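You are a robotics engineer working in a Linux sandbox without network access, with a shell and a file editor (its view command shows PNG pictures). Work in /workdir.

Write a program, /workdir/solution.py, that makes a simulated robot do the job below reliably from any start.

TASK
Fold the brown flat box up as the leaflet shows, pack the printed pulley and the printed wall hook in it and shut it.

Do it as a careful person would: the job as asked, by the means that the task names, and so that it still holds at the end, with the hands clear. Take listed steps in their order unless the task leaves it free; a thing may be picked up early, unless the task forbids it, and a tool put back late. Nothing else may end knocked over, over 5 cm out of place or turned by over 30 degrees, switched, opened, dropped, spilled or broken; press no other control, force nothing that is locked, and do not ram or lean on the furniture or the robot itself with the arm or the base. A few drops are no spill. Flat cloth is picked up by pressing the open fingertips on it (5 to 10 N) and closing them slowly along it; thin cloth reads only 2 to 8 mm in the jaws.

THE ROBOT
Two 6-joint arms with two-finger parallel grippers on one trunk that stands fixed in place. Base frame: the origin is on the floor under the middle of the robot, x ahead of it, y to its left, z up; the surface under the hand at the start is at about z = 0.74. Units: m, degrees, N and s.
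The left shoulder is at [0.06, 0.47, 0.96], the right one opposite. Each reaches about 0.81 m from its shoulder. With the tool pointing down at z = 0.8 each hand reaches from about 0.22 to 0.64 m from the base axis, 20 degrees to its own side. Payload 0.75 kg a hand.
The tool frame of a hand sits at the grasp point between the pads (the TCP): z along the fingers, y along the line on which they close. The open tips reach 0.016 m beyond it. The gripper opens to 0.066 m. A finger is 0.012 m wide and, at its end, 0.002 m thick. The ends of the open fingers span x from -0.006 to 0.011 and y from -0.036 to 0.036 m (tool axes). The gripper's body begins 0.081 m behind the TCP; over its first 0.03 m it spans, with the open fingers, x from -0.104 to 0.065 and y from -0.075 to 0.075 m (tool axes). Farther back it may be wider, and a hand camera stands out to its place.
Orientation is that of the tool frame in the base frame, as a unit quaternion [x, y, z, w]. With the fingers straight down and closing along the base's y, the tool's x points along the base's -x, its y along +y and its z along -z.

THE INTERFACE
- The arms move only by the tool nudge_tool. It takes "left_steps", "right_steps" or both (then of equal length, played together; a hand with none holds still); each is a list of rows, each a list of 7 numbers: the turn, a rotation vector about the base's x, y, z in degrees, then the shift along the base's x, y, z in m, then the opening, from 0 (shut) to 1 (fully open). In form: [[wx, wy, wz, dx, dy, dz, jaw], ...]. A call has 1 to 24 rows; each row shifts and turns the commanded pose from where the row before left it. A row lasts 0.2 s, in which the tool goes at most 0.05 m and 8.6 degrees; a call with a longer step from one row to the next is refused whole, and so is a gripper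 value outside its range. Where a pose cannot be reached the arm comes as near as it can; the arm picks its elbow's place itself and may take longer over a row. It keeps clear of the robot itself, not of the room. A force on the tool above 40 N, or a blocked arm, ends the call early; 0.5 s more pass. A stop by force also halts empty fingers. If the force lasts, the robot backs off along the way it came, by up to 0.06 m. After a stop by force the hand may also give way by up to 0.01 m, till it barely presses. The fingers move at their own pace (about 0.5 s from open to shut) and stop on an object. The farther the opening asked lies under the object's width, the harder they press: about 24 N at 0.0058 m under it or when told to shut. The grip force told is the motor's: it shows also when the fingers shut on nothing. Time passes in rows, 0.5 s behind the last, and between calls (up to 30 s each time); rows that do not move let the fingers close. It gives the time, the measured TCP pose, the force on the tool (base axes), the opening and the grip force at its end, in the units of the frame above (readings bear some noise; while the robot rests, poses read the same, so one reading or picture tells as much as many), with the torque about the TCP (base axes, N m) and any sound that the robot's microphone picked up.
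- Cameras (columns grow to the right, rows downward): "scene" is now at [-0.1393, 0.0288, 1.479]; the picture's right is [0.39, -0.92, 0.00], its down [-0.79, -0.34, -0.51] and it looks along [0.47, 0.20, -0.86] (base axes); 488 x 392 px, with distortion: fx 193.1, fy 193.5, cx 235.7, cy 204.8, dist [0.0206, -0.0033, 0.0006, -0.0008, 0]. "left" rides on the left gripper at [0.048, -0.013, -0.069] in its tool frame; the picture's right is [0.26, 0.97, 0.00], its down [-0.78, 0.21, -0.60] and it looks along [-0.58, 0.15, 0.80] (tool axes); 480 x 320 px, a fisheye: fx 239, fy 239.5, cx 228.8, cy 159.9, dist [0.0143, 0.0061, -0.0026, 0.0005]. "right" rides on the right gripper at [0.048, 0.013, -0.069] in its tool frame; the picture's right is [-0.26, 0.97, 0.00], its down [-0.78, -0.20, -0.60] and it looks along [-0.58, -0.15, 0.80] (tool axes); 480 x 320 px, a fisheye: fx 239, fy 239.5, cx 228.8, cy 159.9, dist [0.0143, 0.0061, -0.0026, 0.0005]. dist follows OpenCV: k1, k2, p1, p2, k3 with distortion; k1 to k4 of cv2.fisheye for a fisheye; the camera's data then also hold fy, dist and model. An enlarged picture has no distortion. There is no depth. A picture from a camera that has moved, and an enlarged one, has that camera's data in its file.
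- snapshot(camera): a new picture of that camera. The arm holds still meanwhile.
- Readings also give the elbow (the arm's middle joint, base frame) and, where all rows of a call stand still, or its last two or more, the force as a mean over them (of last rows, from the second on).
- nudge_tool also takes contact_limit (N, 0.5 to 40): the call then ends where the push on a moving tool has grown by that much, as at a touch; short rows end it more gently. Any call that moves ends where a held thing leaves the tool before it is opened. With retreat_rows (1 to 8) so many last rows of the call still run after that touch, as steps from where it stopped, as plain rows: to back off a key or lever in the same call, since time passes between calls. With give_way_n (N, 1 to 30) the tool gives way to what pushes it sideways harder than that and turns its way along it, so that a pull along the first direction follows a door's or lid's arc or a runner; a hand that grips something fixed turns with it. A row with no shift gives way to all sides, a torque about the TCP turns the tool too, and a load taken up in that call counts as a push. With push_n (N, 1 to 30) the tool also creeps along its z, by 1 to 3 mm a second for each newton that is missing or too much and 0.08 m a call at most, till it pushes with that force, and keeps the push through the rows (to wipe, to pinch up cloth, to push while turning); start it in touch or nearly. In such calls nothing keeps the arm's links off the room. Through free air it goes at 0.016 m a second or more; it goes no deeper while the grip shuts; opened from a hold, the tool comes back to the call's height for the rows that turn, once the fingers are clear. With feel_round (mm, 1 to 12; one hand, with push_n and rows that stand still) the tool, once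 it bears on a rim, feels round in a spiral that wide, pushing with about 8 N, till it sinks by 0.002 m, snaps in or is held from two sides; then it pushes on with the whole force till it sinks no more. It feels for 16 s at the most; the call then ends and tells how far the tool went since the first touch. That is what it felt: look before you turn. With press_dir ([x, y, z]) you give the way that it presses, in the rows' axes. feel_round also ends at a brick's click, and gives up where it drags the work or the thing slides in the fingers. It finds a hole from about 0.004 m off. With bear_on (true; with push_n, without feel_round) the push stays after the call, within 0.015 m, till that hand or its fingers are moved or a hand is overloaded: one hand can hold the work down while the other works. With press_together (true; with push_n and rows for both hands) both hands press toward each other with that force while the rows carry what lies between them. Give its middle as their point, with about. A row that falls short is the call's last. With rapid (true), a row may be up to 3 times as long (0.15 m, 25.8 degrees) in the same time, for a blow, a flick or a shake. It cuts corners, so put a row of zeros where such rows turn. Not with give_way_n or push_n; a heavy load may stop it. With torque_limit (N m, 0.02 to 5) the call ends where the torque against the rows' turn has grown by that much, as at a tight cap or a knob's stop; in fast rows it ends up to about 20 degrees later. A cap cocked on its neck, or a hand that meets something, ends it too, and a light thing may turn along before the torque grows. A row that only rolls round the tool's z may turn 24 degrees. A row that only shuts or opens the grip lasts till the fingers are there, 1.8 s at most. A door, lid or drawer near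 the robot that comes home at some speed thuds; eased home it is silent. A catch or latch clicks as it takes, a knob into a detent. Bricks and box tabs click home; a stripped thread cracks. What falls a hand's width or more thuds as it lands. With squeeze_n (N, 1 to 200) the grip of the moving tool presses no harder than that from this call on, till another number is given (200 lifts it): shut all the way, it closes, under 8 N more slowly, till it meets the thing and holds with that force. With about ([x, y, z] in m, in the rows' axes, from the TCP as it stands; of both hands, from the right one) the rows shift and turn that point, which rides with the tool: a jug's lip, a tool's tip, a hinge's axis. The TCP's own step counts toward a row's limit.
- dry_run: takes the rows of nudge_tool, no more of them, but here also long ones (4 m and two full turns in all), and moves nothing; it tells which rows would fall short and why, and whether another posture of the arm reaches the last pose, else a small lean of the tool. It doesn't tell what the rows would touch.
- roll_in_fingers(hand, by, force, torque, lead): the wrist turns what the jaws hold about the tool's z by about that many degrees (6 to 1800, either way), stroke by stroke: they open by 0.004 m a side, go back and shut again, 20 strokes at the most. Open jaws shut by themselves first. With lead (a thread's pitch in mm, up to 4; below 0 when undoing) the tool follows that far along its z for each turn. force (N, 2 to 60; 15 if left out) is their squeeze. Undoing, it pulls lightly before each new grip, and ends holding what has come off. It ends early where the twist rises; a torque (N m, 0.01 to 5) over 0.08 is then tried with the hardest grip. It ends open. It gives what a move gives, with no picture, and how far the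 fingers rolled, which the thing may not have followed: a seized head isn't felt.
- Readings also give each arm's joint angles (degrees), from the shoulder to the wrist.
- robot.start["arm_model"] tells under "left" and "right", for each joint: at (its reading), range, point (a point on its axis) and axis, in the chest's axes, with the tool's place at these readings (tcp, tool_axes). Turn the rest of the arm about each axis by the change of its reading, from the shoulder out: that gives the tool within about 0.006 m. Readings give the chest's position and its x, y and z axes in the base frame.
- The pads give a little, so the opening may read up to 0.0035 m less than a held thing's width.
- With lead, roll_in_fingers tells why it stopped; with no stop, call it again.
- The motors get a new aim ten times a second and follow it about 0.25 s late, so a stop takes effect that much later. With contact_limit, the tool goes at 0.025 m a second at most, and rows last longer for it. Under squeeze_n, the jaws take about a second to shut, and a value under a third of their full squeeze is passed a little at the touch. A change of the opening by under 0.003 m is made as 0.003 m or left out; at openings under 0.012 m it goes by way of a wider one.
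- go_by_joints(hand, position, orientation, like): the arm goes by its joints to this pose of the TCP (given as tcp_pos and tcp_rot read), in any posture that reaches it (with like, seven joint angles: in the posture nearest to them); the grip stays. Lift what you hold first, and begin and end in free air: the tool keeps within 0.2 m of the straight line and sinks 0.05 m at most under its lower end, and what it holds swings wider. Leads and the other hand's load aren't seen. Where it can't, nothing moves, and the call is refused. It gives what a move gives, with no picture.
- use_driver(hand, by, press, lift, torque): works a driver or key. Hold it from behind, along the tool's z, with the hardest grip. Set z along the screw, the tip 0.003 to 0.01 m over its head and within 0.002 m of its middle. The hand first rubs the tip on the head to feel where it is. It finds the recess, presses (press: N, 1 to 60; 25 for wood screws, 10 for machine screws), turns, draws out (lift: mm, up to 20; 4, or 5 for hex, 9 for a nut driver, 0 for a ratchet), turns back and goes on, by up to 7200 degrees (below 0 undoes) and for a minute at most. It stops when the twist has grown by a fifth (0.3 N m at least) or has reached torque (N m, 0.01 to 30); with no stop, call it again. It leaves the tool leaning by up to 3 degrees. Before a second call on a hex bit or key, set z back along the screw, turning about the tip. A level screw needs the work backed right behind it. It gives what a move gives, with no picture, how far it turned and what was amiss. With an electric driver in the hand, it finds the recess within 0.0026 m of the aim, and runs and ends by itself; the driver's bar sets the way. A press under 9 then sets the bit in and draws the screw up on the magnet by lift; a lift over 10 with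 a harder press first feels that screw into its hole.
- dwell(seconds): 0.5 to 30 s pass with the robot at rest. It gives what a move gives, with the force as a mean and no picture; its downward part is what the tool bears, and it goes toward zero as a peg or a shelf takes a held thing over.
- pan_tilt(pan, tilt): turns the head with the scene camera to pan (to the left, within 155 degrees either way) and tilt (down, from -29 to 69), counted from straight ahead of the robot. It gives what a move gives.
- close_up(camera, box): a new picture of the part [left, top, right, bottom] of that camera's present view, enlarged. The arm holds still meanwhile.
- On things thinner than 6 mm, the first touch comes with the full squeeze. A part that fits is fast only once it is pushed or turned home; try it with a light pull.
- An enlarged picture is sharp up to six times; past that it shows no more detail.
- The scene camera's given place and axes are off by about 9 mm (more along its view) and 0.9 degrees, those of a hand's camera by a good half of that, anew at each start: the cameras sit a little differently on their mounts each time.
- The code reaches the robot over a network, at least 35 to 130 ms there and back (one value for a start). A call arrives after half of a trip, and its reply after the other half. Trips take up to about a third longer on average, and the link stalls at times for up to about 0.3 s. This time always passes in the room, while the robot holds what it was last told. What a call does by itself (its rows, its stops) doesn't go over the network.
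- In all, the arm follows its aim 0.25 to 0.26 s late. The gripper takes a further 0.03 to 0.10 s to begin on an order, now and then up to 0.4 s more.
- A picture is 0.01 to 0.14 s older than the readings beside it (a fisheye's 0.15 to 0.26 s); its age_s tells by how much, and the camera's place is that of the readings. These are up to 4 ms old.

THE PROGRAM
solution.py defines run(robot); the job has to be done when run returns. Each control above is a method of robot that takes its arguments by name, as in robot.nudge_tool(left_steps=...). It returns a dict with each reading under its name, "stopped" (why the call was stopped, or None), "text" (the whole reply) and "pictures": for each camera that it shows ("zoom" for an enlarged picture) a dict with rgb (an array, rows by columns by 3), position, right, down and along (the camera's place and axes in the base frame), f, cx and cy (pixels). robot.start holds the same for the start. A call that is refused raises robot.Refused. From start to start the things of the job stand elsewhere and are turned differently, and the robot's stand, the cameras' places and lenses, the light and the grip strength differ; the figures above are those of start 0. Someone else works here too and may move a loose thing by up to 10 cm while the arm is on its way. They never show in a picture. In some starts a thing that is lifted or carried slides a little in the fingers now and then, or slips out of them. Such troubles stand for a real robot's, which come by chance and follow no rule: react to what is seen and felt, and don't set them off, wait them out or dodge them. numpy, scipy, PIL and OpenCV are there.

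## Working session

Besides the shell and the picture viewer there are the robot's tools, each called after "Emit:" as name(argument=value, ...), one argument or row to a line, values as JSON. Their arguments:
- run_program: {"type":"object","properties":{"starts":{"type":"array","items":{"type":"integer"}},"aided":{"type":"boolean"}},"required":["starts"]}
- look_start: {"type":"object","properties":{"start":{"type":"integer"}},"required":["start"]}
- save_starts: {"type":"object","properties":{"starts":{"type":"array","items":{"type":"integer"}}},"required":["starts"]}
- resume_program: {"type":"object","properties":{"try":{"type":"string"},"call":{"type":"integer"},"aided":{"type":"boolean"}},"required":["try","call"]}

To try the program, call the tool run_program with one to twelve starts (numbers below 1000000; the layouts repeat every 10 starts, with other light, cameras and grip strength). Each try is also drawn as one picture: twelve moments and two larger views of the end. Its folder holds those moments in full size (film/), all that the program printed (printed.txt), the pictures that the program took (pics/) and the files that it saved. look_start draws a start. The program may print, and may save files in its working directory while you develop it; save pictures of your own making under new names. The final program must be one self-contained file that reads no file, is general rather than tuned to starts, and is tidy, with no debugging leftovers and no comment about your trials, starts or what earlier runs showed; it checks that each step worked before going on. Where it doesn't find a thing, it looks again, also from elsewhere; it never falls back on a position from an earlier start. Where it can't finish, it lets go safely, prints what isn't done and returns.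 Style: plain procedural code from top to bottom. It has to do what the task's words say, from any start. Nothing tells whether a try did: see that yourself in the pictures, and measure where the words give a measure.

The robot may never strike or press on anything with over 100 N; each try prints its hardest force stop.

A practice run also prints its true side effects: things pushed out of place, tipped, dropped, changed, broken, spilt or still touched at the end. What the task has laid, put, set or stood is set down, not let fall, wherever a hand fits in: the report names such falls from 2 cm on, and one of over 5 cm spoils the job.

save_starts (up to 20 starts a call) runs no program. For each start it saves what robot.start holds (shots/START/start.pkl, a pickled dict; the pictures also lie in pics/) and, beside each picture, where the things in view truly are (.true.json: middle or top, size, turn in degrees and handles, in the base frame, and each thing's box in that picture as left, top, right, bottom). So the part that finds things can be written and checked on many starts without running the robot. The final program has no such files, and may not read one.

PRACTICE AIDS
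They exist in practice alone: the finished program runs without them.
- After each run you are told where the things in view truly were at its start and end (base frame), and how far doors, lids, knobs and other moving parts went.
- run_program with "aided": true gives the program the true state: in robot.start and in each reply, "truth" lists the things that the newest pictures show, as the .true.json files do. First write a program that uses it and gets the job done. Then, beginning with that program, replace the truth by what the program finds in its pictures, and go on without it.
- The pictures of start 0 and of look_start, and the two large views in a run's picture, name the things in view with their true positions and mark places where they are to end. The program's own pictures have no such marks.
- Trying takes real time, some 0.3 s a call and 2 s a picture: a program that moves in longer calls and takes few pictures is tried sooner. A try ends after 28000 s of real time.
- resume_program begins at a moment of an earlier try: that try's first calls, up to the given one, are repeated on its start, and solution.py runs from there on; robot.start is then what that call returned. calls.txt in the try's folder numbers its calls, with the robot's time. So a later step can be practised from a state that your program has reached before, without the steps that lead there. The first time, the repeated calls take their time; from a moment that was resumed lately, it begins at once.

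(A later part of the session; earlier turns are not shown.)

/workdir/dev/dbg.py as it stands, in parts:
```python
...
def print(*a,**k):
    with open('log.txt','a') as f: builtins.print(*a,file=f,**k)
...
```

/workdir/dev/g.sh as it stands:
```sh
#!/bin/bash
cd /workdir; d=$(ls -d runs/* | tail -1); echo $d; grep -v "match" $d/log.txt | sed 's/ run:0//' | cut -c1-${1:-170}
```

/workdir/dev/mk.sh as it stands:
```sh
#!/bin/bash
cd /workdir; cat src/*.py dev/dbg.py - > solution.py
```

Emit:
resume_program(
  try="069_start1",
  call=344,
)

```text
start 1: the program ran to its end; ended at 627 s after 16 calls; force stops 1, the hardest at 52 N; side effects: none; picture: runs/072_start1/film.png
truly, at the start (base frame, m): brown flat box middle [0.481, 0.074, 0.741], turned 165.0 degrees; printed pulley middle [0.655, 0.1, 0.749], turned 90.0 degrees; brown flat box inside top [0.481, 0.073, 0.743], turned 165.0 degrees; printed wall hook middle [0.61, -0.205, 0.749], turned -101.0 degrees; planet gear middle [0.385, 0.695, 0.752], turned 101.0 degrees; planet gear middle [0.41, 0.772, 0.752], turned 112.0 degrees; brown flat box right lid wing middle [0.336, -0.092, 0.741], turned to 0.0 degrees (shut 90.0, open 0.0); brown flat box lid middle [0.429, -0.115, 0.741], turned to 0.0 degrees (shut 90.0, open 0.0); brown flat box right back ear middle [0.353, 0.006, 0.741], turned to 0.0 degrees (shut 90.0, open 0.0); sun gear middle [0.385, 0.535, 0.769], turned -83.0 degrees; brown flat box lid flap middle [0.405, -0.203, 0.741], turned to 0.0 degrees (shut 90.0, open 0.0); brown flat box back wall middle [0.454, -0.023, 0.741], turned to -0.0 degrees (shut 90.0, open 0.0); ring gear middle [0.56, 0.715, 0.748], turned -90.0 degrees; brown flat box left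 lid wing middle [0.52, -0.143, 0.741], turned to 0.0 degrees (shut 90.0, open 0.0); brown flat box right side middle [0.379, 0.102, 0.741], turned to -0.0 degrees (shut 90.0, open 0.0); brown flat box left back ear middle [0.556, -0.05, 0.741], turned to 0.0 degrees (shut 90.0, open 0.0)
truly, at the end (base frame, m): brown flat box middle [0.417, 0.075, 0.742], turned -179.0 degrees; printed pulley middle [0.655, 0.1, 0.749], turned 90.0 degrees; brown flat box inside top [0.417, 0.074, 0.743], turned -179.0 degrees; printed wall hook middle [0.61, -0.205, 0.749], turned -101.0 degrees; brown flat box lid flap middle [0.422, -0.212, 0.742], turned to 0.5 degrees (shut 90.0, open 0.0); folded teal t-shirt middle [0.392, -0.515, 0.771], turned -89.0 degrees; folded teal t-shirt middle [0.395, -0.51, 0.75], turned -91.0 degrees; brown flat box lid middle [0.42, -0.121, 0.741], turned to 0.0 degrees (shut 90.0, open 0.0); brown flat box right lid wing middle [0.325, -0.125, 0.742], turned to 0.7 degrees (shut 90.0, open 0.0); brown flat box left lid wing middle [0.516, -0.122, 0.742], turned to 0.3 degrees (shut 90.0, open 0.0); brown flat box inner wall middle [0.416, 0.163, 0.805], turned to 18.9 degrees (shut 90.0, open 0.0); brown flat box wall top middle [0.416, 0.179, 0.784], turned to 56.9 degrees (shut 90.0, open 0.0); brown flat box right front ear middle [0.359, 0.152, 0.77], turned to 81.1 degrees (shut 90.0, open 0.0); brown flat box front wall middle [0.416, 0.166, 0.761], turned to 53.9 degrees (shut 90.0, open 0.0); brown flat box left front ear middle [0.474, 0.155, 0.771], turned to 79.0 degrees (shut 90.0, open 0.0); brown flat box back wall middle [0.419, -0.025, 0.742], turned to -0.0 degrees (shut 90.0, open 0.0)
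truly, parts that move: brown flat box right lid wing turns from 90 (shut) to 0 (open) degrees: 0 at the start, 0 to 0.7 on the way, 0.7 at the end; brown flat box lid turns from 90 (shut) to 0 (open) degrees: 0 at the start, -0.1 to 0 on the way, 0 at the end; brown flat box right back ear turns from 90 (shut) to 0 (open) degrees: 0 at the start, 0 to 87.4 on the way, 87.1 at the end; brown flat box lid flap turns from 90 (shut) to 0 (open) degrees: 0 at the start, 0 to 0.5 on the way, 0.5 at the end; brown flat box back wall turns from 90 (shut) to 0 (open) degrees: -0 at the start, -0 to 0.1 on the way, -0 at the end; brown flat box left lid wing turns from 90 (shut) to 0 (open) degrees: 0 at the start, 0 to 0.3 on the way, 0.3 at the end; brown flat box right side turns from 90 (shut) to 0 (open) degrees: -0 at the start, -0 to 90 on the way, 81 at the end; brown flat box left back ear turns from 90 (shut) to 0 (open) degrees: 0 at the start, 0 to 88.2 on the way, 87.9 at the end
```

```bash
cd /workdir; dev/g.sh 250
```

```text
runs/072_start1
[-3.4, -3.3, 0.4] [0.4185 0.0372 0.7967] [0.4244 0.0429 0.8295]
other right sag [4.8 4.5 19.6] implied [2.1 3.9 12.9] [3.9 3.8 16.8] [4.3 3.6 14.1]
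slip left sag [4.4 -3.8 12.2] implied [2.1 -4.0 7.5] [3.4 -3.6 9.6] [3.9 -2.2 8.5]
352 rise:2 l [1 64 118] e [-1 -2 8] F [-0 2 -8] g37/0 box [-7 11 1] 1/0 sN=90.0 sF=90.0 F=90.5 T=97.8 I=38.6
   ! 355 ['stopped in row 10 (right hand): the force on the tool passed its limit at 52 N (the readings are from after the stop); the commanded pose is now the measured one']
stopped in row 10 (right hand): the force on the tool passed its limit at 52 N (the readings are from after the stop); the commanded pose is now the measured one [-0.1, 2.3, 5.5] [4.9, -4.1, 2.8]
force right sag [5.0 2.4 7.6] implied [4.4 0.2 5.2] [3.8 -0.0 3.9] [5.3 -0.0 6.2]
other left sag [0.8 -0.7 10.8] implied [-0.1 -1.6 5.9] [-0.2 -0.8 7.3] [0.5 0.7 9.0]
```

```bash
cd /workdir; grep -h -B1 -A1 "left hand out of reach" runs/0[3-6]*/log.txt | cut -c1-130; dev/mk.sh <<'E'
def run(robot):
    print(robot.start['text'][-900:])
E
```

```text
329 roll_inner_wall:29 l [-3 69 5] e [-3 -4 -3] F [1 -7 11] g32/19 box [2 7 1] 1/0 bN=87 bF=85 F=85 T=18 I=119
   ! 330 ["left hand out of reach, approached as far as the arm can: row 1 (row 1: the arm can't take"]
330 roll_inner_wall:30 l [-3 69 4] e [-3 -4 -4] F [2 -2 -1] g32/18 box [1 7 1] 1/0 T=21 I=117
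--
344 run:0 l [-4 70 2] e [-4 -3 -6] F [-7 1 8] g21/21 box [1 3 1] 2/0 sN=92.0 sF=91.9 F=90.0 T=31.4 I=128.5
   ! 346 ["left hand out of reach, approached as far as the arm can: row 1 (row 1: the arm can't take"]
346 run:0 l [-4 70 2] e [-4 -3 -6] F [3 -2 0] g21/20 box [1 3 1] 2/0 sN=92.0 sF=91.9 F=90.0 T=31.4 I=128.5
--
269 roll_inner_wall:37 l [1 73 8] e [1 -0 0] F [-6 6 18] g9/15 box [-4 -3 2] 0/0 T=76 I=104
   ! 270 ["left hand out of reach, approached as far as the arm can: row 1 (row 1: the arm can't take"]
270 roll_inner_wall:38 l [1 73 9] e [1 -0 1] F [2 -1 1] g9/16 box [-4 -3 2] 0/0
--
354 roll_inner_wall:37 l [1 71 11] e [1 -2 3] F [-9 6 21] g8/30 box [4 -3 2] -1/1
   ! 355 ["left hand out of reach, approached as far as the arm can: row 1 (row 1: the arm can't take"]
355 roll_inner_wall:38 l [1 71 12] e [1 -2 4] F [1 -1 1] g8/30 box [4 -3 2] -1/1
```

Emit:
resume_program(
  try="060_start8",
  call=355,
)

```text
start 8: the program ran to its end; ended at 619 s after 0 calls; force stops 0; side effects: print box front is still touched; print box inner is still touched; picture: runs/073_start8/film.png
truly, at the start (base frame, m): brown flat box middle [0.479, 0.077, 0.741], turned 162.0 degrees; printed pulley middle [0.655, 0.1, 0.749], turned 90.0 degrees; brown flat box inside top [0.479, 0.076, 0.743], turned 162.0 degrees; printed wall hook middle [0.652, -0.205, 0.749], turned -60.0 degrees; brown flat box right front ear middle [0.411, 0.208, 0.741], turned to -0.0 degrees (shut 90.0, open 0.0); brown flat box right side middle [0.379, 0.11, 0.741], turned to -0.0 degrees (shut 90.0, open 0.0); pin cap middle [0.375, 0.345, 0.746], turned 90.0 degrees; brown flat box front wall middle [0.511, 0.173, 0.741], turned to -0.0 degrees (shut 90.0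, open 0.0); brown flat box wall top middle [0.519, 0.199, 0.741], turned to -0.0 degrees (shut 90.0, open 0.0); brown flat box inner wall middle [0.528, 0.225, 0.741], turned to 0.0 degrees (shut 90.0, open 0.0); folded teal t-shirt middle [0.392, -0.515, 0.771], turned -89.0 degrees; gear crank middle [0.445, 0.372, 0.754], turned -90.0 degrees; brown flat box right back ear middle [0.348, 0.015, 0.741], turned to 0.0 degrees (shut 90.0, open 0.0); pin cap middle [0.375, 0.4, 0.746], turned 90.0 degrees; folded teal t-shirt middle [0.395, -0.511, 0.75], turned -91.0 degrees; brown flat box back wall middle [0.448, -0.018, 0.741], turned to -0.0 degrees (shut 90.0, open 0.0)
truly, at the end (base frame, m): brown flat box middle [0.433, 0.077, 0.742], turned 177.0 degrees; printed pulley middle [0.659, 0.097, 0.749], turned 93.0 degrees; brown flat box inside top [0.433, 0.075, 0.744], turned 177.0 degrees; printed wall hook middle [0.652, -0.205, 0.749], turned -60.0 degrees; brown flat box inner wall middle [0.437, 0.147, 0.768], turned to 106.9 degrees (shut 90.0, open 0.0); brown flat box front wall middle [0.437, 0.153, 0.766], turned to 89.8 degrees (shut 90.0, open 0.0); brown flat box wall top middle [0.437, 0.15, 0.791], turned to 73.4 degrees (shut 90.0, open 0.0); brown flat box left front ear middle [0.49, 0.148, 0.766], turned to 89.6 degrees (shut 90.0, open 0.0); brown flat box right front ear middle [0.384, 0.153, 0.766], turned to 89.6 degrees (shut 90.0, open 0.0); brown flat box right back ear middle [0.375, 0.004, 0.768], turned to 85.5 degrees (shut 90.0, open 0.0); brown flat box left back ear middle [0.485, 0.0, 0.768], turned to 87.0 degrees (shut 90.0, open 0.0); brown flat box back wall middle [0.429, -0.024, 0.743], turned to -0.9 degrees (shut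 90.0, open 0.0); brown flat box right side middle [0.351, 0.081, 0.766], turned to 88.5 degrees (shut 90.0, open 0.0); brown flat box left side middle [0.516, 0.073, 0.766], turned to 88.5 degrees (shut 90.0, open 0.0); brown flat box lid middle [0.424, -0.119, 0.742], turned to -0.3 degrees (shut 90.0, open 0.0); brown flat box right lid wing middle [0.329, -0.118, 0.743], turned to 1.0 degrees (shut 90.0, open 0.0)
truly, parts that move: brown flat box right front ear turns from 90 (shut) to 0 (open) degrees: -0 at the start, -4.3 to 124.1 on the way, 89.6 at the end; brown flat box right side turns from 90 (shut) to 0 (open) degrees: -0 at the start, -0 to 136.6 on the way, 88.5 at the end; brown flat box front wall turns from 90 (shut) to 0 (open) degrees: -0 at the start, -0.2 to 94.7 on the way, 89.8 at the end; brown flat box wall top turns from 90 (shut) to 0 (open) degrees: -0 at the start, -0.1 to 97.4 on the way, 73.4 at the end; brown flat box inner wall turns from 90 (shut) to 0 (open) degrees: 0 at the start, -0.1 to 107.8 on the way, 106.9 at the end; brown flat box right back ear turns from 90 (shut) to 0 (open) degrees: 0 at the start, -4.2 to 145.1 on the way, 85.5 at the end; brown flat box back wall turns from 90 (shut) to 0 (open) degrees: -0 at the start, -0.9 to 0.4 on the way, -0.9 at the end; brown flat box lid flap turns from 90 (shut) to 0 (open) degrees: 0 at the start, 0 to 0.7 on the way, 0.7 at the end
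```

```bash
cd /workdir; dev/g.sh 350
```

```text
runs/073_start8
n force: [1.31, -1.22, 0.95]
left_wrist_torque: [0.13, -0.06, -0.04]
left_finger_gap: 0.0082
left_grasp_force: 31.1
left_joint angles: [41.0, 42.1, 0.0, 83.6, -1.0, 51.8, 39.5]
left_elbow: [0.2451, 0.3089, 1.143]
left hand out of reach, approached as far as the arm can: row 1 (row 1: the arm can't take that pose from this posture; short by 0.0 m and 4.0 degrees)
right_tcp_pos: [0.4345, 0.0251, 0.797]
right_tcp_rot: [-0.58, 0.64, 0.353, 0.36]
right_force: [3.6, 4.1, -8.0]
right_mean force: [4.06, 4.58, -7.59]
right_wrist_torque: [-0.12, -0.1, -0.12]
right_finger_gap: 0.0511
right_grasp_force: 0.0
right_joint angles: [41.4, 50.8, 0.0, 83.2, 96.7, 38.5, -122.7]
right_elbow: [0.2621, -0.291, 1.1039]
left joints allow a turn about the tool's z of: [210.0, -130.0]
chest position: [-0.0001, 0.0001, 0.96]
chest axes: [[1.0, 0.0, 0.0], [0.0, 1.0, 0.0], [0.0, 0.0, 1.0]]
head pan, tilt: [0.1, 52.1]
```

```bash
cd /workdir; ls; wc -l src/*.py dev/*; cat src/a_kin.py src/b_move.py
```

```text
dev
pics
runs
shots
solution.py
src
start0
    98 src/a_kin.py
   153 src/b_move.py
    84 src/c_model.py
   302 src/d_see.py
   187 src/d_see2.py
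   323 src/e_fold.py
   180 src/f_lid.py
   148 src/g_pack.py
    67 src/h_run.py
   100 dev/dbg.py
     2 dev/g.sh
    90 dev/geo.py
     2 dev/l.sh
   240 dev/lib.py
     2 dev/mk.sh
    13 dev/off.py
    18 dev/s.sh
    17 dev/sheet.py
    28 dev/t1.py
    27 dev/t2.py
    48 dev/t3.py
    22 dev/t4.py
    22 dev/t5.py
     6 dev/t6.py
    13 dev/t7.py
    10 dev/t8.py
    75 dev/t9.py
  2277 total
import itertools
import re

import cv2
import numpy as np
from scipy.optimize import least_squares
from scipy.spatial.transform import Rotation

HANDS = ('left', 'right')
TABLE = 0.74
UP = np.array([0.0, 0.0, 1.0])

# What the program knows at the moment: readings, commands, calibration, the box's pose and folds.
S = {}


class Failed(Exception):
    """A step that could not be done."""


# ---------------------------------------------------------------- geometry and arm kinematics

SHOULDER = {'left': np.array([0.06, 0.47, 0.96]), 'right': np.array([0.06, -0.47, 0.96])}
TOOL_LENGTH = 0.1997
TOOL_IN_WRIST = np.array([[0.0, 0, 1], [0, 1, 0], [-1, 0, 0]])
JOINT_LOW = np.array([-170, -100, 17, -170, 8, -171])
JOINT_HIGH = np.array([170, 68.5, 170, 170, 122, 171])


def unit(v):
    v = np.asarray(v, float)
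    return v / np.linalg.norm(v)


def turn(degrees):
    return Rotation.from_rotvec(np.asarray(degrees, float), degrees=True).as_matrix()


def turn_of(R):
    return Rotation.from_matrix(R).as_rotvec(degrees=True)


def rx(a):
    c, s = np.cos(np.radians(a)), np.sin(np.radians(a))
    return np.array([[1, 0, 0], [0, c, -s], [0, s, c]])


def ry(a):
    c, s = np.cos(np.radians(a)), np.sin(np.radians(a))
    return np.array([[c, 0, s], [0, 1, 0], [-s, 0, c]])


def rz(a):
    c, s = np.cos(np.radians(a)), np.sin(np.radians(a))
    return np.array([[c, -s, 0], [s, c, 0], [0, 0, 1]])


def heading(v):
    return np.degrees(np.arctan2(v[1], v[0]))


def tool(azimuth, tilt, roll=0.0):
    """Tool axes: fingers tilted from straight down toward the azimuth, rolled about themselves."""
    return rz(azimuth) @ ry(-tilt) @ np.diag([-1.0, 1, -1]) @ rz(roll)


def forward(hand, q):
    base = rz(q[0])
    forearm = base @ ry(q[1] + q[2] - 90)
    wrist = SHOULDER[hand] + base @ ry(q[1]) @ [0.06, 0, 0.3] + 0.3 * forearm[:, 0]
    R = forearm @ rx(q[3]) @ ry(q[4]) @ rx(q[5]) @ TOOL_IN_WRIST
    return wrist + TOOL_LENGTH * R[:, 2], R


def inverse(hand, p, R):
    w = p - TOOL_LENGTH * R[:, 2] - SHOULDER[hand]
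    upper, offset = np.hypot(0.3, 0.06), np.degrees(np.arctan2(0.06, 0.3))
    bend = np.arccos(np.clip((w @ w - upper ** 2 - 0.09) / (0.6 * upper), -1, 1))
    lean = np.arctan2(np.hypot(w[0], w[1]), w[2]) - np.arctan2(0.3 * np.sin(bend), upper + 0.3 * np.cos(bend))
    q = [heading(w), np.degrees(lean) - offset, np.degrees(bend) + offset]
    M = (rz(q[0]) @ ry(q[1] + q[2] - 90)).T @ R @ TOOL_IN_WRIST.T
    wrist = [np.arctan2(M[1, 0], -M[2, 0]), np.arccos(np.clip(M[0, 0], -1, 1)), np.arctan2(M[0, 1], M[0, 2])]
    return np.array([*q, *np.degrees(wrist)])


def leverage(hand, q, point=np.zeros(3)):
    """How a point of the tool moves with each joint (m per radian), one row for each joint."""
    def place(q):
        p, R = forward(hand, q)
        return p + R @ point

    return np.array([place(q + step) - place(q) for step in 0.001 * np.eye(6)]) / np.radians(0.001)


def joint_margin(q):
    return min((q - JOINT_LOW).min(), (JOINT_HIGH - q).min())


# ---------------------------------------------------------------- moving the arms

# Each joint sticks within a band around its command (degrees), sags under the arm's weight and yields to
# a load (degrees per N m). The commands lead by that much.
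BAND = np.array([0.13, 1.08, 0.39, 0.14, 0.18, 0.16])
SAG = np.array([0, 2.2, 1.2, 2.0, 0.4, 0])
YIELD = np.array([0.35, 0.41, 0.23, 1.4, 0.6, 1.4])
OPENING = 0.066
TIP = np.array([0.0025, 0.0, 0.015])
TIP_CORNER = np.array([0.0085, 0.033, 0.015])


def note(reply):
    if 'clock' in reply:
        S['reading'] = reply
    S['clicks'] += sum(heard.count('click') for heard in re.findall('heard: .*', reply['text']))
    return reply


def read_pose(hand):
    r = S['reading']
    return np.array(r[hand + '_tcp_pos']), Rotation.from_quat(r[hand + '_tcp_rot']).as_matrix()


def read_joints(hand):
    return inverse(hand, *read_pose(hand))


def true_pose(hand):
    return forward(hand, read_joints(hand) + S['zero'][hand])


def gap(hand):
    return S['reading'][hand + '_finger_gap']


def command_for(hand, q, way):
    return forward(hand, q + SAG * leverage(hand, q)[:, 2] + [0, -0.24, 0, 0, 0, 0] + BAND * way)


def hold_joints(hand, q):
    """Make these joint angles the place from which the next move is reckoned."""
    S['aim'][hand], S['goal'][hand] = q, (*forward(hand, q + S['zero'][hand]), np.zeros(3))


def learn_command(hand, gain):
    """After a move through free air, the readings tell where the command really stands."""
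    p, R = S['command'][hand]
    p1, R1 = command_for(hand, read_joints(hand), S['way'][hand])
    S['command'][hand] = (p + gain * (p1 - p), turn(gain * turn_of(R1 @ R.T)) @ R)


def joints_for(hand, p, R, point=np.zeros(3)):
    return inverse(hand, p - R @ point, R) - S['zero'][hand]


def rows_to(targets):
    """The rows that take each hand's command to {hand: (joints, opening)}."""
    steps = {}
    for hand, (q, opening) in targets.items():
        S['way'][hand] = np.clip(S['way'][hand] + (q - S['aim'][hand]) / 0.1, -1, 1)
        p, R = command_for(hand, q, S['way'][hand])
        p0, R0 = S['command'][hand]
        steps[hand] = np.r_[turn_of(R @ R0.T), p - p0]
        S['aim'][hand], S['command'][hand], S['opening'][hand] = q, (p, R), opening
    n = 1 + int(max(max(np.linalg.norm(s[:3]) / 8.55, np.linalg.norm(s[3:]) / 0.0499) for s in steps.values()))
    return [{hand: [float(v) for v in (*(step / n), np.clip(S['opening'][hand] / OPENING, 0, 1))] for hand, step in steps.items()}] * n


def play(tracks, rest=0, **options):
    """Run {hand: [(joints, opening), ...]} and return the replies' text. A stop by force raises Failed."""
    length = max(len(track) for track in tracks.values()) + rest
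    text, i, rows, before = '', 0, [], {}
    while i < length or rows:
        while i < length and len(rows) < 24:
            before[i] = dict(S['aim']), dict(S['way'])
            rows += [(i, row) for row in rows_to({hand: track[min(i, len(track) - 1)] for hand, track in tracks.items()})]
            i += 1
        reply = note(S['robot'].nudge_tool(**{hand + '_steps': [row[hand] for _, row in rows[:24]] for hand in tracks}, **options))
        text += reply['text']
        if not reply['stopped']:
            rows = rows[24:]
            continue
        # A stop sets the commands of both hands to where they stand.
        for hand in HANDS:
            S['command'][hand], S['doubt'][hand] = read_pose(hand), 0.9
            if hand in tracks:
                S['way'][hand] = np.zeros(6)
                learn_command(hand, 0.4)
        slipped = re.search(r'row (\d+).*left the tool', reply['stopped'])
        if not slipped:
            for hand in HANDS:
                S['way'][hand] = np.zeros(6)
                hold_joints(hand, read_joints(hand))
            raise Failed('a move was stopped: ' + reply['stopped'])
        i, rows = rows[min(int(slipped.group(1)), len(rows)) - 1][0], []
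        S['aim'], S['way'] = before[i]
        tracks = {hand: tracks.get(hand, [(S['aim'][hand], S['opening'][hand])]) for hand in HANDS}
    return text


def swing(targets, opening=None, rest=2):
    """Move through free air by the joints: {hand: joints}."""
    tracks = {}
    for hand, q in targets.items():
        q0 = S['aim'][hand]
        (p0, R0), (p1, R1) = forward(hand, q0), forward(hand, q)
        n = 1 + int(max(np.linalg.norm(p1 - p0) / 0.035, np.linalg.norm(turn_of(R1 @ R0.T)) / 7.5, np.abs(q - q0).max() / 9))
        tracks[hand] = [(q0 + (q - q0) * (i + 1) / n, S['opening'][hand] if opening is None else opening) for i in range(n)]
    play(tracks, rest=rest)
    for hand, q in targets.items():
        learn_command(hand, S['doubt'].pop(hand, 0.2))
        hold_joints(hand, q)


def way(p=None, R=None, opening=None, push=(0, 0, 0), speed=0.01):
    """A waypoint: the place of a point of the tool, the tool's axes, the opening and the force to push with."""
    return dict(p=p, R=R, opening=opening, push=np.asarray(push, float), speed=speed)


def line_track(hand, ways, point=TIP):
    """Straight lines of a point of the tool through the waypoints; what they leave out stays as it was."""
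    p0, R0, push0 = S['goal'][hand]
    p0, opening0, track = p0 + R0 @ point, S['opening'][hand], []
    for w in ways:
        p, R, opening = (old if w[key] is None else w[key] for key, old in (('p', p0), ('R', R0), ('opening', opening0)))
        spun = turn_of(R @ R0.T)
        travel = np.linalg.norm(p - p0) + 0.002 * np.linalg.norm(w['push'] - push0)
        n = 1 + int(max(travel, 0.0015 * np.linalg.norm(spun), 0.5 * abs(opening - opening0)) / w['speed'])
        for t in np.arange(1, n + 1) / n:
            q = joints_for(hand, p0 + t * (p - p0), turn(t * spun) @ R0, point)
            if joint_margin(q) < -1.5:
                raise Failed('a place is out of the %s arm\'s reach' % hand)
            track.append((q + YIELD * (leverage(hand, q, point) @ (push0 + t * (w['push'] - push0))), opening0 + t * (opening - opening0)))
        p0, R0, opening0, push0 = p, R, opening, w['push']
    S['goal'][hand] = (p0 - R0 @ point, R0, push0)
    return track


def line(hand, ways, point=TIP, rest=0, **options):
    return play({hand: line_track(hand, ways, point)}, rest=rest, **options)


def tip_at(hand, point=TIP):
    p, R = true_pose(hand)
    return p + R @ point


def park_joints(hand):
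    side = 1 if hand == 'left' else -1
    return inverse(hand, np.array([0.40, 0.40 * side, 1.02]), tool(0, 10))
```

```bash
cd /workdir; cat src/c_model.py src/d_see.py
```

```text
# ---------------------------------------------------------------- the box as hinged panels
# Box frame: origin under the middle of the bottom, X toward the far side wall, Y toward the front wall, Z up.

def blank_panels():
    """name: (parent, a point of the crease, its axis, outline), all in the flat blank."""
    def mirrored(half):
        return half + [(-x, y) for x, y in half[::-1]]

    panels = {
        'bottom': (None, None, None, mirrored([(.0815, -.0767), (.0815, .0767)])),
        'front': ('bottom', (0, .0767), (1, 0), mirrored([(.082, .0767), (.082, .125)])),
        'top': ('front', (0, .125), (1, 0), mirrored([(.0785, .125), (.0785, .1316)])),
        'inner': ('top', (0, .1316), (1, 0),
                  mirrored([(.0785, .1316), (.0757, .178), (.062, .178), (.060, .181), (.029, .181), (.027, .178)])),
        'back': ('bottom', (0, -.0767), (-1, 0), mirrored([(.0805, -.1247), (.0805, -.0767)])),
        'lid': ('back', (0, -.1247), (-1, 0), mirrored([(.077, -.2676), (.077, -.1247)])),
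        'flap': ('lid', (0, -.2676), (-1, 0), mirrored([(.060, -.308), (.0715, -.2676)]))}
    side = [(.0815, -.0735), (.129, -.0735), (.129, .0735), (.0815, .0735)]
    front_ear = [(.084, .0735), (.127, .0735), (.127, .1135), (.117, .1333), (.084, .1333)]
    back_ear = [(.084, -.129), (.117, -.129), (.127, -.109), (.127, -.0735), (.084, -.0735)]
    wing = [(.077, -.2615), (.116, -.246), (.116, -.1755), (.109, -.161), (.101, -.149), (.092, -.139),
            (.084, -.1335), (.077, -.1315)]
    for where, s in (('far', 1), ('near', -1)):
        for name, parent, point, axis, outline in (
                ('side', 'bottom', (s * .0815, 0), (0, -s), side),
                ('front ear', where + ' side', (0, .0735), (1, 0), front_ear),
                ('back ear', where + ' side', (0, -.0735), (-1, 0), back_ear),
                ('wing', 'lid', (s * .077, 0), (0, -s), wing)):
            panels[where + ' ' + name] = (parent, point, axis, [(s * x, y) for x, y in outline][::s])
    return panels


PANELS = blank_panels()
THICK = 0.003


def cut_edges(step=0.005):
    """Points (x, y, outward nx, ny) along each panel's share of the blank's outline."""
    outlines = {name: np.array(panel[3], 'float32') for name, panel in PANELS.items()}
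    edges = {}
    for name, outline in outlines.items():
        points = []
        for a, b in zip(outline, np.roll(outline, -1, 0)):
            along = unit(b - a)
            out = np.array([along[1], -along[0]])
            n = int(np.linalg.norm(b - a) / step)
            for i in range(n):
                p = a + (b - a) * (i + 0.5) / n
                beyond = tuple(float(v) for v in 1000 * (p + 0.005 * out))
                if all(cv2.pointPolygonTest(1000 * o, beyond, False) < 0 for o in outlines.values()):
                    points.append([*p, *out])
        edges[name] = np.array(points).reshape(-1, 4)
    return edges


CUT_EDGES = cut_edges()


def panel_frames(folds):
    """For each panel the turn and shift that take it from the flat blank to where these folds put it."""
    frames = {'bottom': (np.eye(3), np.zeros(3))}
    for name, (parent, point, axis, _) in PANELS.items():
        if parent:
            R = turn(np.array([*axis, 0.0]) * folds.get(name, 0))
            c = np.array([*point, THICK / 2])
            A, a = frames[parent]
            frames[name] = (A @ R, A @ (c - R @ c) + a)
    return frames


def from_box(points, pose=None):
    x, y, yaw = S['box'] if pose is None else pose
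    return np.asarray(points, float) @ rz(yaw).T + [x, y, TABLE]


def to_box(points):
    x, y, yaw = S['box']
    return (np.asarray(points, float) - [x, y, TABLE]) @ rz(yaw)


def box_tool(azimuth, tilt, roll=0.0):
    return tool(S['box'][2] + azimuth, tilt, roll)


# ---------------------------------------------------------------- cameras

def camera_axes(pic):
    return np.column_stack([pic['right'], pic['down'], pic['along']])


def placed(pic, position, axes):
    return dict(pic, position=position, right=axes[:, 0], down=axes[:, 1], along=axes[:, 2])


def nudged(pic, x):
    """The picture with its camera shifted by x[:3] (mm) and turned by x[3:] (degrees)."""
    return placed(pic, pic['position'] + np.asarray(x[:3]) / 1000, turn(x[3:]) @ camera_axes(pic))


def on_hand(pic, zero, mount):
    """A hand camera's picture, placed by the joints' zeros and the mount's error."""
    hand, (p0, R0) = pic['hand'], pic['read']
    p, R = forward(hand, inverse(hand, p0, R0) + zero)
    return placed(pic, p + R @ (R0.T @ (pic['told'][0] - p0) + mount[:3] / 1000), R @ turn(mount[3:]) @ R0.T @ pic['told'][1])


def corrected(pic):
    if 'hand' in pic:
        return on_hand(pic, S['zero'][pic['hand']], S['mount'][pic['hand']])
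    return nudged(placed(pic, *pic['told']), S['mount']['scene'])


def take(camera, box=None):
    """A picture, or an enlarged part of one, with its camera where the calibration puts it."""
    if box is None:
        pic = note(S['robot'].snapshot(camera=camera))['pictures'][camera]
    else:
        pic = note(S['robot'].close_up(camera=camera, box=[int(round(v)) for v in box]))['pictures']['zoom']
    pic = dict(pic, told=(np.array(pic['position']), camera_axes(pic)))
    if camera in HANDS:
        pic.update(hand=camera, read=read_pose(camera))
    return corrected(pic)


def close_look(centre, half):
    """The scene camera's enlarged view of what lies within about `half` of a point."""
    scene = corrected(S['scene'])
    u, v = project(scene, centre)[0]
    k = half * scene['f'] / ((centre - scene['position']) @ scene['along'])
    height, width = scene['rgb'].shape[:2]
    wide = k * width / height
    u, v = np.clip(u, wide, width - wide), np.clip(v, k, height - k)
    return take('scene', [u - wide, v - k, u + wide, v + k])


def project(pic, points):
    x, y, z = ((np.atleast_2d(points) - pic['position']) @ camera_axes(pic)).T
    k = pic.get('dist')
    if pic.get('model') == 'fisheye':
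        r = np.hypot(x, y) + 1e-12
        t = np.arctan2(r, z)
        s = t * (1 + k[0] * t ** 2 + k[1] * t ** 4 + k[2] * t ** 6 + k[3] * t ** 8) / r
        a, b = x * s, y * s
    else:
        z = np.maximum(z, 1e-4)
        a, b = x / z, y / z
        if k is not None:
            r2 = a * a + b * b
            s = 1 + k[0] * r2 + k[1] * r2 ** 2 + k[4] * r2 ** 3
            a, b = (a * s + 2 * k[2] * a * b + k[3] * (r2 + 2 * a * a),
                    b * s + k[2] * (r2 + 2 * b * b) + 2 * k[3] * a * b)
    return np.column_stack([pic['cx'] + pic['f'] * a, pic['cy'] + pic.get('fy', pic['f']) * b])


def sample(image, uv):
    uv = np.clip(uv, -1e4, 1e4).astype('float32')
    return cv2.remap(image, uv[..., 0], uv[..., 1], cv2.INTER_LINEAR, borderValue=(np.nan,) * 4)


def top_view(pic, xs, ys, z):
    """The picture's colours on a level grid (rows along x, columns along y)."""
    X, Y = np.meshgrid(xs, ys, indexing='ij')
    uv = project(pic, np.column_stack([X.ravel(), Y.ravel(), np.full(X.size, z)]))
    return sample(pic['rgb'].astype('float32'), uv.reshape(*X.shape, 2))


def brownness(pic):
    if 'brown' not in pic:
        rgb = cv2.GaussianBlur(pic['rgb'].astype('float32'), (0, 0), 0.8)
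        brown = rgb[..., 0] - rgb[..., 2]
        if 'hand' in pic:
            dark = (rgb.sum(2) < 0.3 * np.percentile(rgb.sum(2), 80)).astype('uint8')
            dark = cv2.dilate(cv2.morphologyEx(dark, cv2.MORPH_OPEN, np.ones((7, 7))), np.ones((5, 5)))
            brown[dark > 0] = np.nan
        pic['brown'] = brown
    return pic['brown']


def flat_outline(names):
    """Points on the upper cut edges of these flat panels, and points just outside them (box frame)."""
    e = np.vstack([CUT_EDGES[n] for n in names])
    points = np.column_stack([e[:, :2], np.full(len(e), THICK)])
    return points, np.column_stack([e[:, 2:], np.zeros(len(e))])


def find_outline(pic, points, outward, reach):
    """Where the card's colour ends, within `reach` pixels across each outline point: pixels, normals, found."""
    brown = brownness(pic)
    uv = project(pic, points)
    along = project(pic, points + 0.001 * np.cross(UP, outward)) - uv
    normal = np.column_stack([along[:, 1], -along[:, 0]])
    normal /= np.linalg.norm(normal, axis=1)[:, None] + 1e-9
    normal *= np.sign(((project(pic, points + 0.001 * outward) - uv) * normal).sum(1))[:, None]
    s = np.arange(-reach - 2, reach + 2.01, 0.5)
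    profile = sample(brown, uv[:, None] + s[None, :, None] * normal[:, None])
    fall, s = np.nan_to_num(profile[:, :-6] - profile[:, 6:]), s[3:-3]
    peaks = (fall >= np.roll(fall, 1, 1)) & (fall >= np.roll(fall, -1, 1))
    i = 1 + (fall * peaks * (1 - 0.3 * np.abs(s) / reach))[:, 1:-1].argmax(1)
    a, b, c = (fall[np.arange(len(uv)), i + d] for d in (-1, 0, 1))
    offset = s[i] + 0.5 * np.clip(0.5 * (a - c) / np.minimum(a - 2 * b + c, -1e-6), -1, 1)
    found = (b > 0.22 * (np.nanpercentile(brown, 90) - np.nanpercentile(brown, 10))) & (b >= a) & (b >= c)
    return uv + offset[:, None] * normal, normal, found


def outline_errors(pic, points, match):
    pixels, normal, found = match
    return ((project(pic, points[found]) - pixels[found]) * normal[found]).sum(1)


def fit_flat(pic, names, pose, reaches, doubt=0.0):
    """The pose that lays these flat panels' outline on a picture whose distance is in doubt, and how many points agree."""
    points, outward = flat_outline(names)
    scale, x = np.array([0.001, 0.001, 0.3]), np.zeros(4)

    def view(x):
        return nudged(pic, np.r_[doubt * x[3] * pic['along'], 0, 0, 0]), from_box(points, pose + x[:3] * scale)

    for reach in reaches:
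        match = find_outline(*view(x), outward @ rz(pose[2]).T, reach)
        fit = least_squares(lambda x: np.r_[outline_errors(*view(x), match), 0.05 * x], x, loss='cauchy', f_scale=max(reach / 5, 0.7))
        x = fit.x
    return pose + x[:3] * scale, int((np.abs(fit.fun[:-4]) < 3).sum())


def search_blank(scene):
    """The flat blank's rough pose: where its shape best covers brown and is ringed by something else."""
    cell = 0.005
    xs, ys = np.arange(-0.1, 1.05, cell), np.arange(-0.85, 0.85, cell)
    r, g, b = np.nan_to_num(top_view(scene, xs, ys, TABLE)).transpose(2, 0, 1)
    warmth = (r - b) / (r + g + b + 30)
    low, high = np.percentile(warmth[70:150, 100:240], [20, 92])
    card = (np.clip((warmth - low) / (high - low), 0, 1) * (g < r) * (g > b)).astype('float32')
    best = (-1, None)
    for yaw in range(-180, 180, 4):
        shape = np.zeros((141, 141), 'uint8')
        for panel in PANELS.values():
            corners = np.array(panel[3]) @ rz(yaw)[:2, :2].T / cell + 70
            cv2.fillPoly(shape, [np.round(corners[:, ::-1]).astype('int32')], 1)
        ring = cv2.dilate(shape, np.ones((7, 7))) - shape
        score = cv2.matchTemplate(card, (shape / shape.sum() - ring / ring.sum()).astype('float32'), cv2.TM_CCORR)
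        i, j = np.unravel_index(score.argmax(), score.shape)
        if score[i, j] > best[0]:
            best = (score[i, j], (xs[i + 70], ys[j + 70], yaw))
    return best


def locate_blank():
    for pan, tilt in ((None, None), (-15, 55), (15, 45)):
        if pan is not None:
            note(S['robot'].pan_tilt(pan=pan, tilt=tilt))
        S['scene'] = take('scene')
        score, pose = search_blank(S['scene'])
        if score > 0.3:
            pic = close_look(from_box([0, -0.06, 0], pose), 0.24)
            S['box'], agree = fit_flat(pic, PANELS, pose, (20, 14, 8, 4), doubt=1)
            if agree > 100:
                return pic
    raise Failed('the flat box was not found')


def fit_camera(pic, points, outward, reaches):
    """The outline's pixels in a picture whose camera may stand well off its told place."""
    x = np.zeros(6)
    for reach in reaches:
        match = find_outline(nudged(pic, x), points, outward, reach)
        x = least_squares(lambda x: np.r_[outline_errors(nudged(pic, x), points, match), x / [15, 15, 15, 4, 4, 4] * reach / 6],
                          x, loss='cauchy', f_scale=max(reach / 5, 0.5)).x
    pixels, normal, found = match
    found[found] = np.abs(outline_errors(nudged(pic, x), points, match)) < 0.8
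    return pixels, normal, found


def calibration_views(hand):
    """Joint angles from which a hand's camera sees the blank, with the wrist turned in different ways."""
    side = 1 if hand == 'left' else -1
    centre = from_box([0, -0.05, 0])
    views = []
    for roll, tilt, lean, height in ((0, 35, 0, 0.23), (-60, 25, 30, 0.17), (-110, 30, -10, 0.21), (-40, 10, -40, 0.15),
                                     (30, 40, -35, 0.14), (100, 30, 15, 0.20), (70, 15, 45, 0.15), (0, 45, 35, 0.17)):
        bearing = heading(centre - SHOULDER[hand])
        R = tool(bearing + side * lean, tilt, side * roll)
        sight = R @ unit([-0.4, 0, 0.9])
        p = centre + sight * (height + 0.07) / min(sight[2], -0.75) - R @ [0.048, 0, -0.069]
        p[2] = TABLE + height
        p[0] = np.clip(p[0], 0.30 + 0.1 * R[0, 2], 0.52)
        for _ in range(40):
            q = joints_for(hand, p, R)
            if q[1] < 60 and q[2] > 35:
                break
            p[:2] -= 0.01 * unit((p - SHOULDER[hand])[:2])
        if joint_margin(q) > 5:
            views.append(q)
    return views


def fingertip_pixels(pics):
    """The corners of the two open fingertips in a hand's pictures: the tops of what stays dark in all of them."""
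    grey = np.median([pic['rgb'].mean(2) for pic in pics], axis=0).astype('float32')
    grey = cv2.resize(grey, None, fx=4, fy=4, interpolation=cv2.INTER_CUBIC)
    dark = cv2.morphologyEx((grey < 0.6 * np.median(grey[:400])).astype('uint8'), cv2.MORPH_OPEN, np.ones((3, 3)))
    _, labels = cv2.connectedComponents(dark)
    pixels = []
    for s, middle in zip((-1, 1), project(pics[0], finger_points(pics[0], [0.005, 0.042, -0.01]))):
        v, u = np.nonzero(labels == labels[int(4 * middle[1]), int(4 * middle[0])])
        top = np.argmin(v + 0.5 * s * u)
        pixels.append([(u[top] + 0.5) / 4 - 0.5, (v[top] + 0.5) / 4 - 0.5])
    return np.array(pixels)


def finger_points(pic, point):
    """A point of one open finger and its twin on the other, where they were when the picture was taken."""
    p, R = forward(pic['hand'], inverse(pic['hand'], *pic['read']) + S['zero'][pic['hand']])
    return p + (np.array([[1, -1, 1], [1, 1, 1]]) * point) @ R.T


def adjust_cameras(shots, tips):
    """Fit joint zeros, camera mounts and the blank's pose to the outlines and fingertips that the pictures show."""
    points, _ = flat_outline(PANELS)
    pose, axes = S['box'].copy(), S['scene']['told'][1]
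    spread = np.r_[np.tile([0.8, 0.8, 0.8, 2.5, 2.5, 4, 4, 4, 4, 0.4, 0.4, 0.4], 2), 6, 6, 16, 0.7, 0.7, 0.7]

    def unpack(x):
        for i, hand in enumerate(HANDS):
            S['zero'][hand], S['mount'][hand] = x[12 * i:12 * i + 6], x[12 * i + 6:12 * i + 12]
        S['mount']['scene'] = np.r_[axes @ x[24:27], x[27:30]]
        S['box'] = pose + x[30:] * [0.001, 0.001, 0.3]

    def errors(x):
        unpack(x)
        return np.concatenate([outline_errors(corrected(pic), from_box(points), match)[::2] / 1.5 for pic, match in shots]
                              + [(project(corrected(pic), finger_points(pic, TIP_CORNER)) - pixels).ravel() / 0.8 for pic, pixels in tips]
                              + [x[:30] / spread, x[30:] / 30])

    start = np.r_[S['zero']['left'], S['mount']['left'], S['zero']['right'], S['mount']['right'],
                  S['mount']['scene'][:3] @ axes, S['mount']['scene'][3:], 0, 0, 0]
    unpack(least_squares(errors, start, loss='soft_l1', x_scale='jac', max_nfev=25).x)
    return [np.sqrt(np.mean(outline_errors(corrected(pic), from_box(points), match) ** 2)) for pic, match in shots]


def calibrate():
    """Use the flat blank as a target to find the joints' zeros and where the three cameras really sit."""
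    points, outward = flat_outline(PANELS)
    for _ in range(4):
        before = locate_blank()
        pose = S['box'].copy()
        pics = [before]
        for hand in HANDS:
            for q in calibration_views(hand):
                swing({hand: q}, OPENING, rest=3)
                pics.append(take(hand))
            swing({hand: park_joints(hand)})
        pics.append(locate_blank())
        if np.all(np.abs(S['box'] - pose) < [0.002, 0.002, 0.5]):
            break
    else:
        raise Failed('the flat box did not lie still')
    seen = [[pic for pic in pics if pic.get('hand') == hand] for hand in HANDS]
    tips = [(own[0], fingertip_pixels(own)) for own in seen]
    for reaches in ((40, 25, 14, 7, 3), (8, 4, 2)):
        shots = [(pic, fit_camera(corrected(pic), from_box(points), outward @ rz(S['box'][2]).T,
                                  reaches if 'hand' in pic else (14, 7, 3))) for pic in pics]
        shots = [shot for shot in shots if shot[1][2].sum() > 50]
        errors = adjust_cameras(shots, tips)
    for hand in HANDS:
        hold_joints(hand, S['aim'][hand])
    for hand in HANDS:
        if sum(e < 2 and shot[0].get('hand') == hand for e, shot in zip(errors, shots)) < 4:
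            raise Failed('the %s hand camera could not be calibrated' % hand)
    for pic in (pics[-1], seen[0][0], seen[1][0]):
        learn_colours(corrected(pic))
    learn_clutter()


def begin(robot):
    S.clear()
    S.update(robot=robot, reading=robot.start, aim={}, goal={}, way={}, command={}, doubt={}, opening=dict.fromkeys(HANDS, OPENING),
             folds={}, colours={}, clutter=False, clicks=0,
             zero={hand: np.zeros(6) for hand in HANDS}, mount={camera: np.zeros(6) for camera in (*HANDS, 'scene')})
    for hand in HANDS:
        S['way'][hand] = np.array([0, 0.3, 0, 0, 0, 0])
        S['command'][hand] = command_for(hand, read_joints(hand), S['way'][hand])
        hold_joints(hand, read_joints(hand))
    swing({hand: park_joints(hand) for hand in HANDS})
    note(robot.pan_tilt(pan=0, tilt=52))
```

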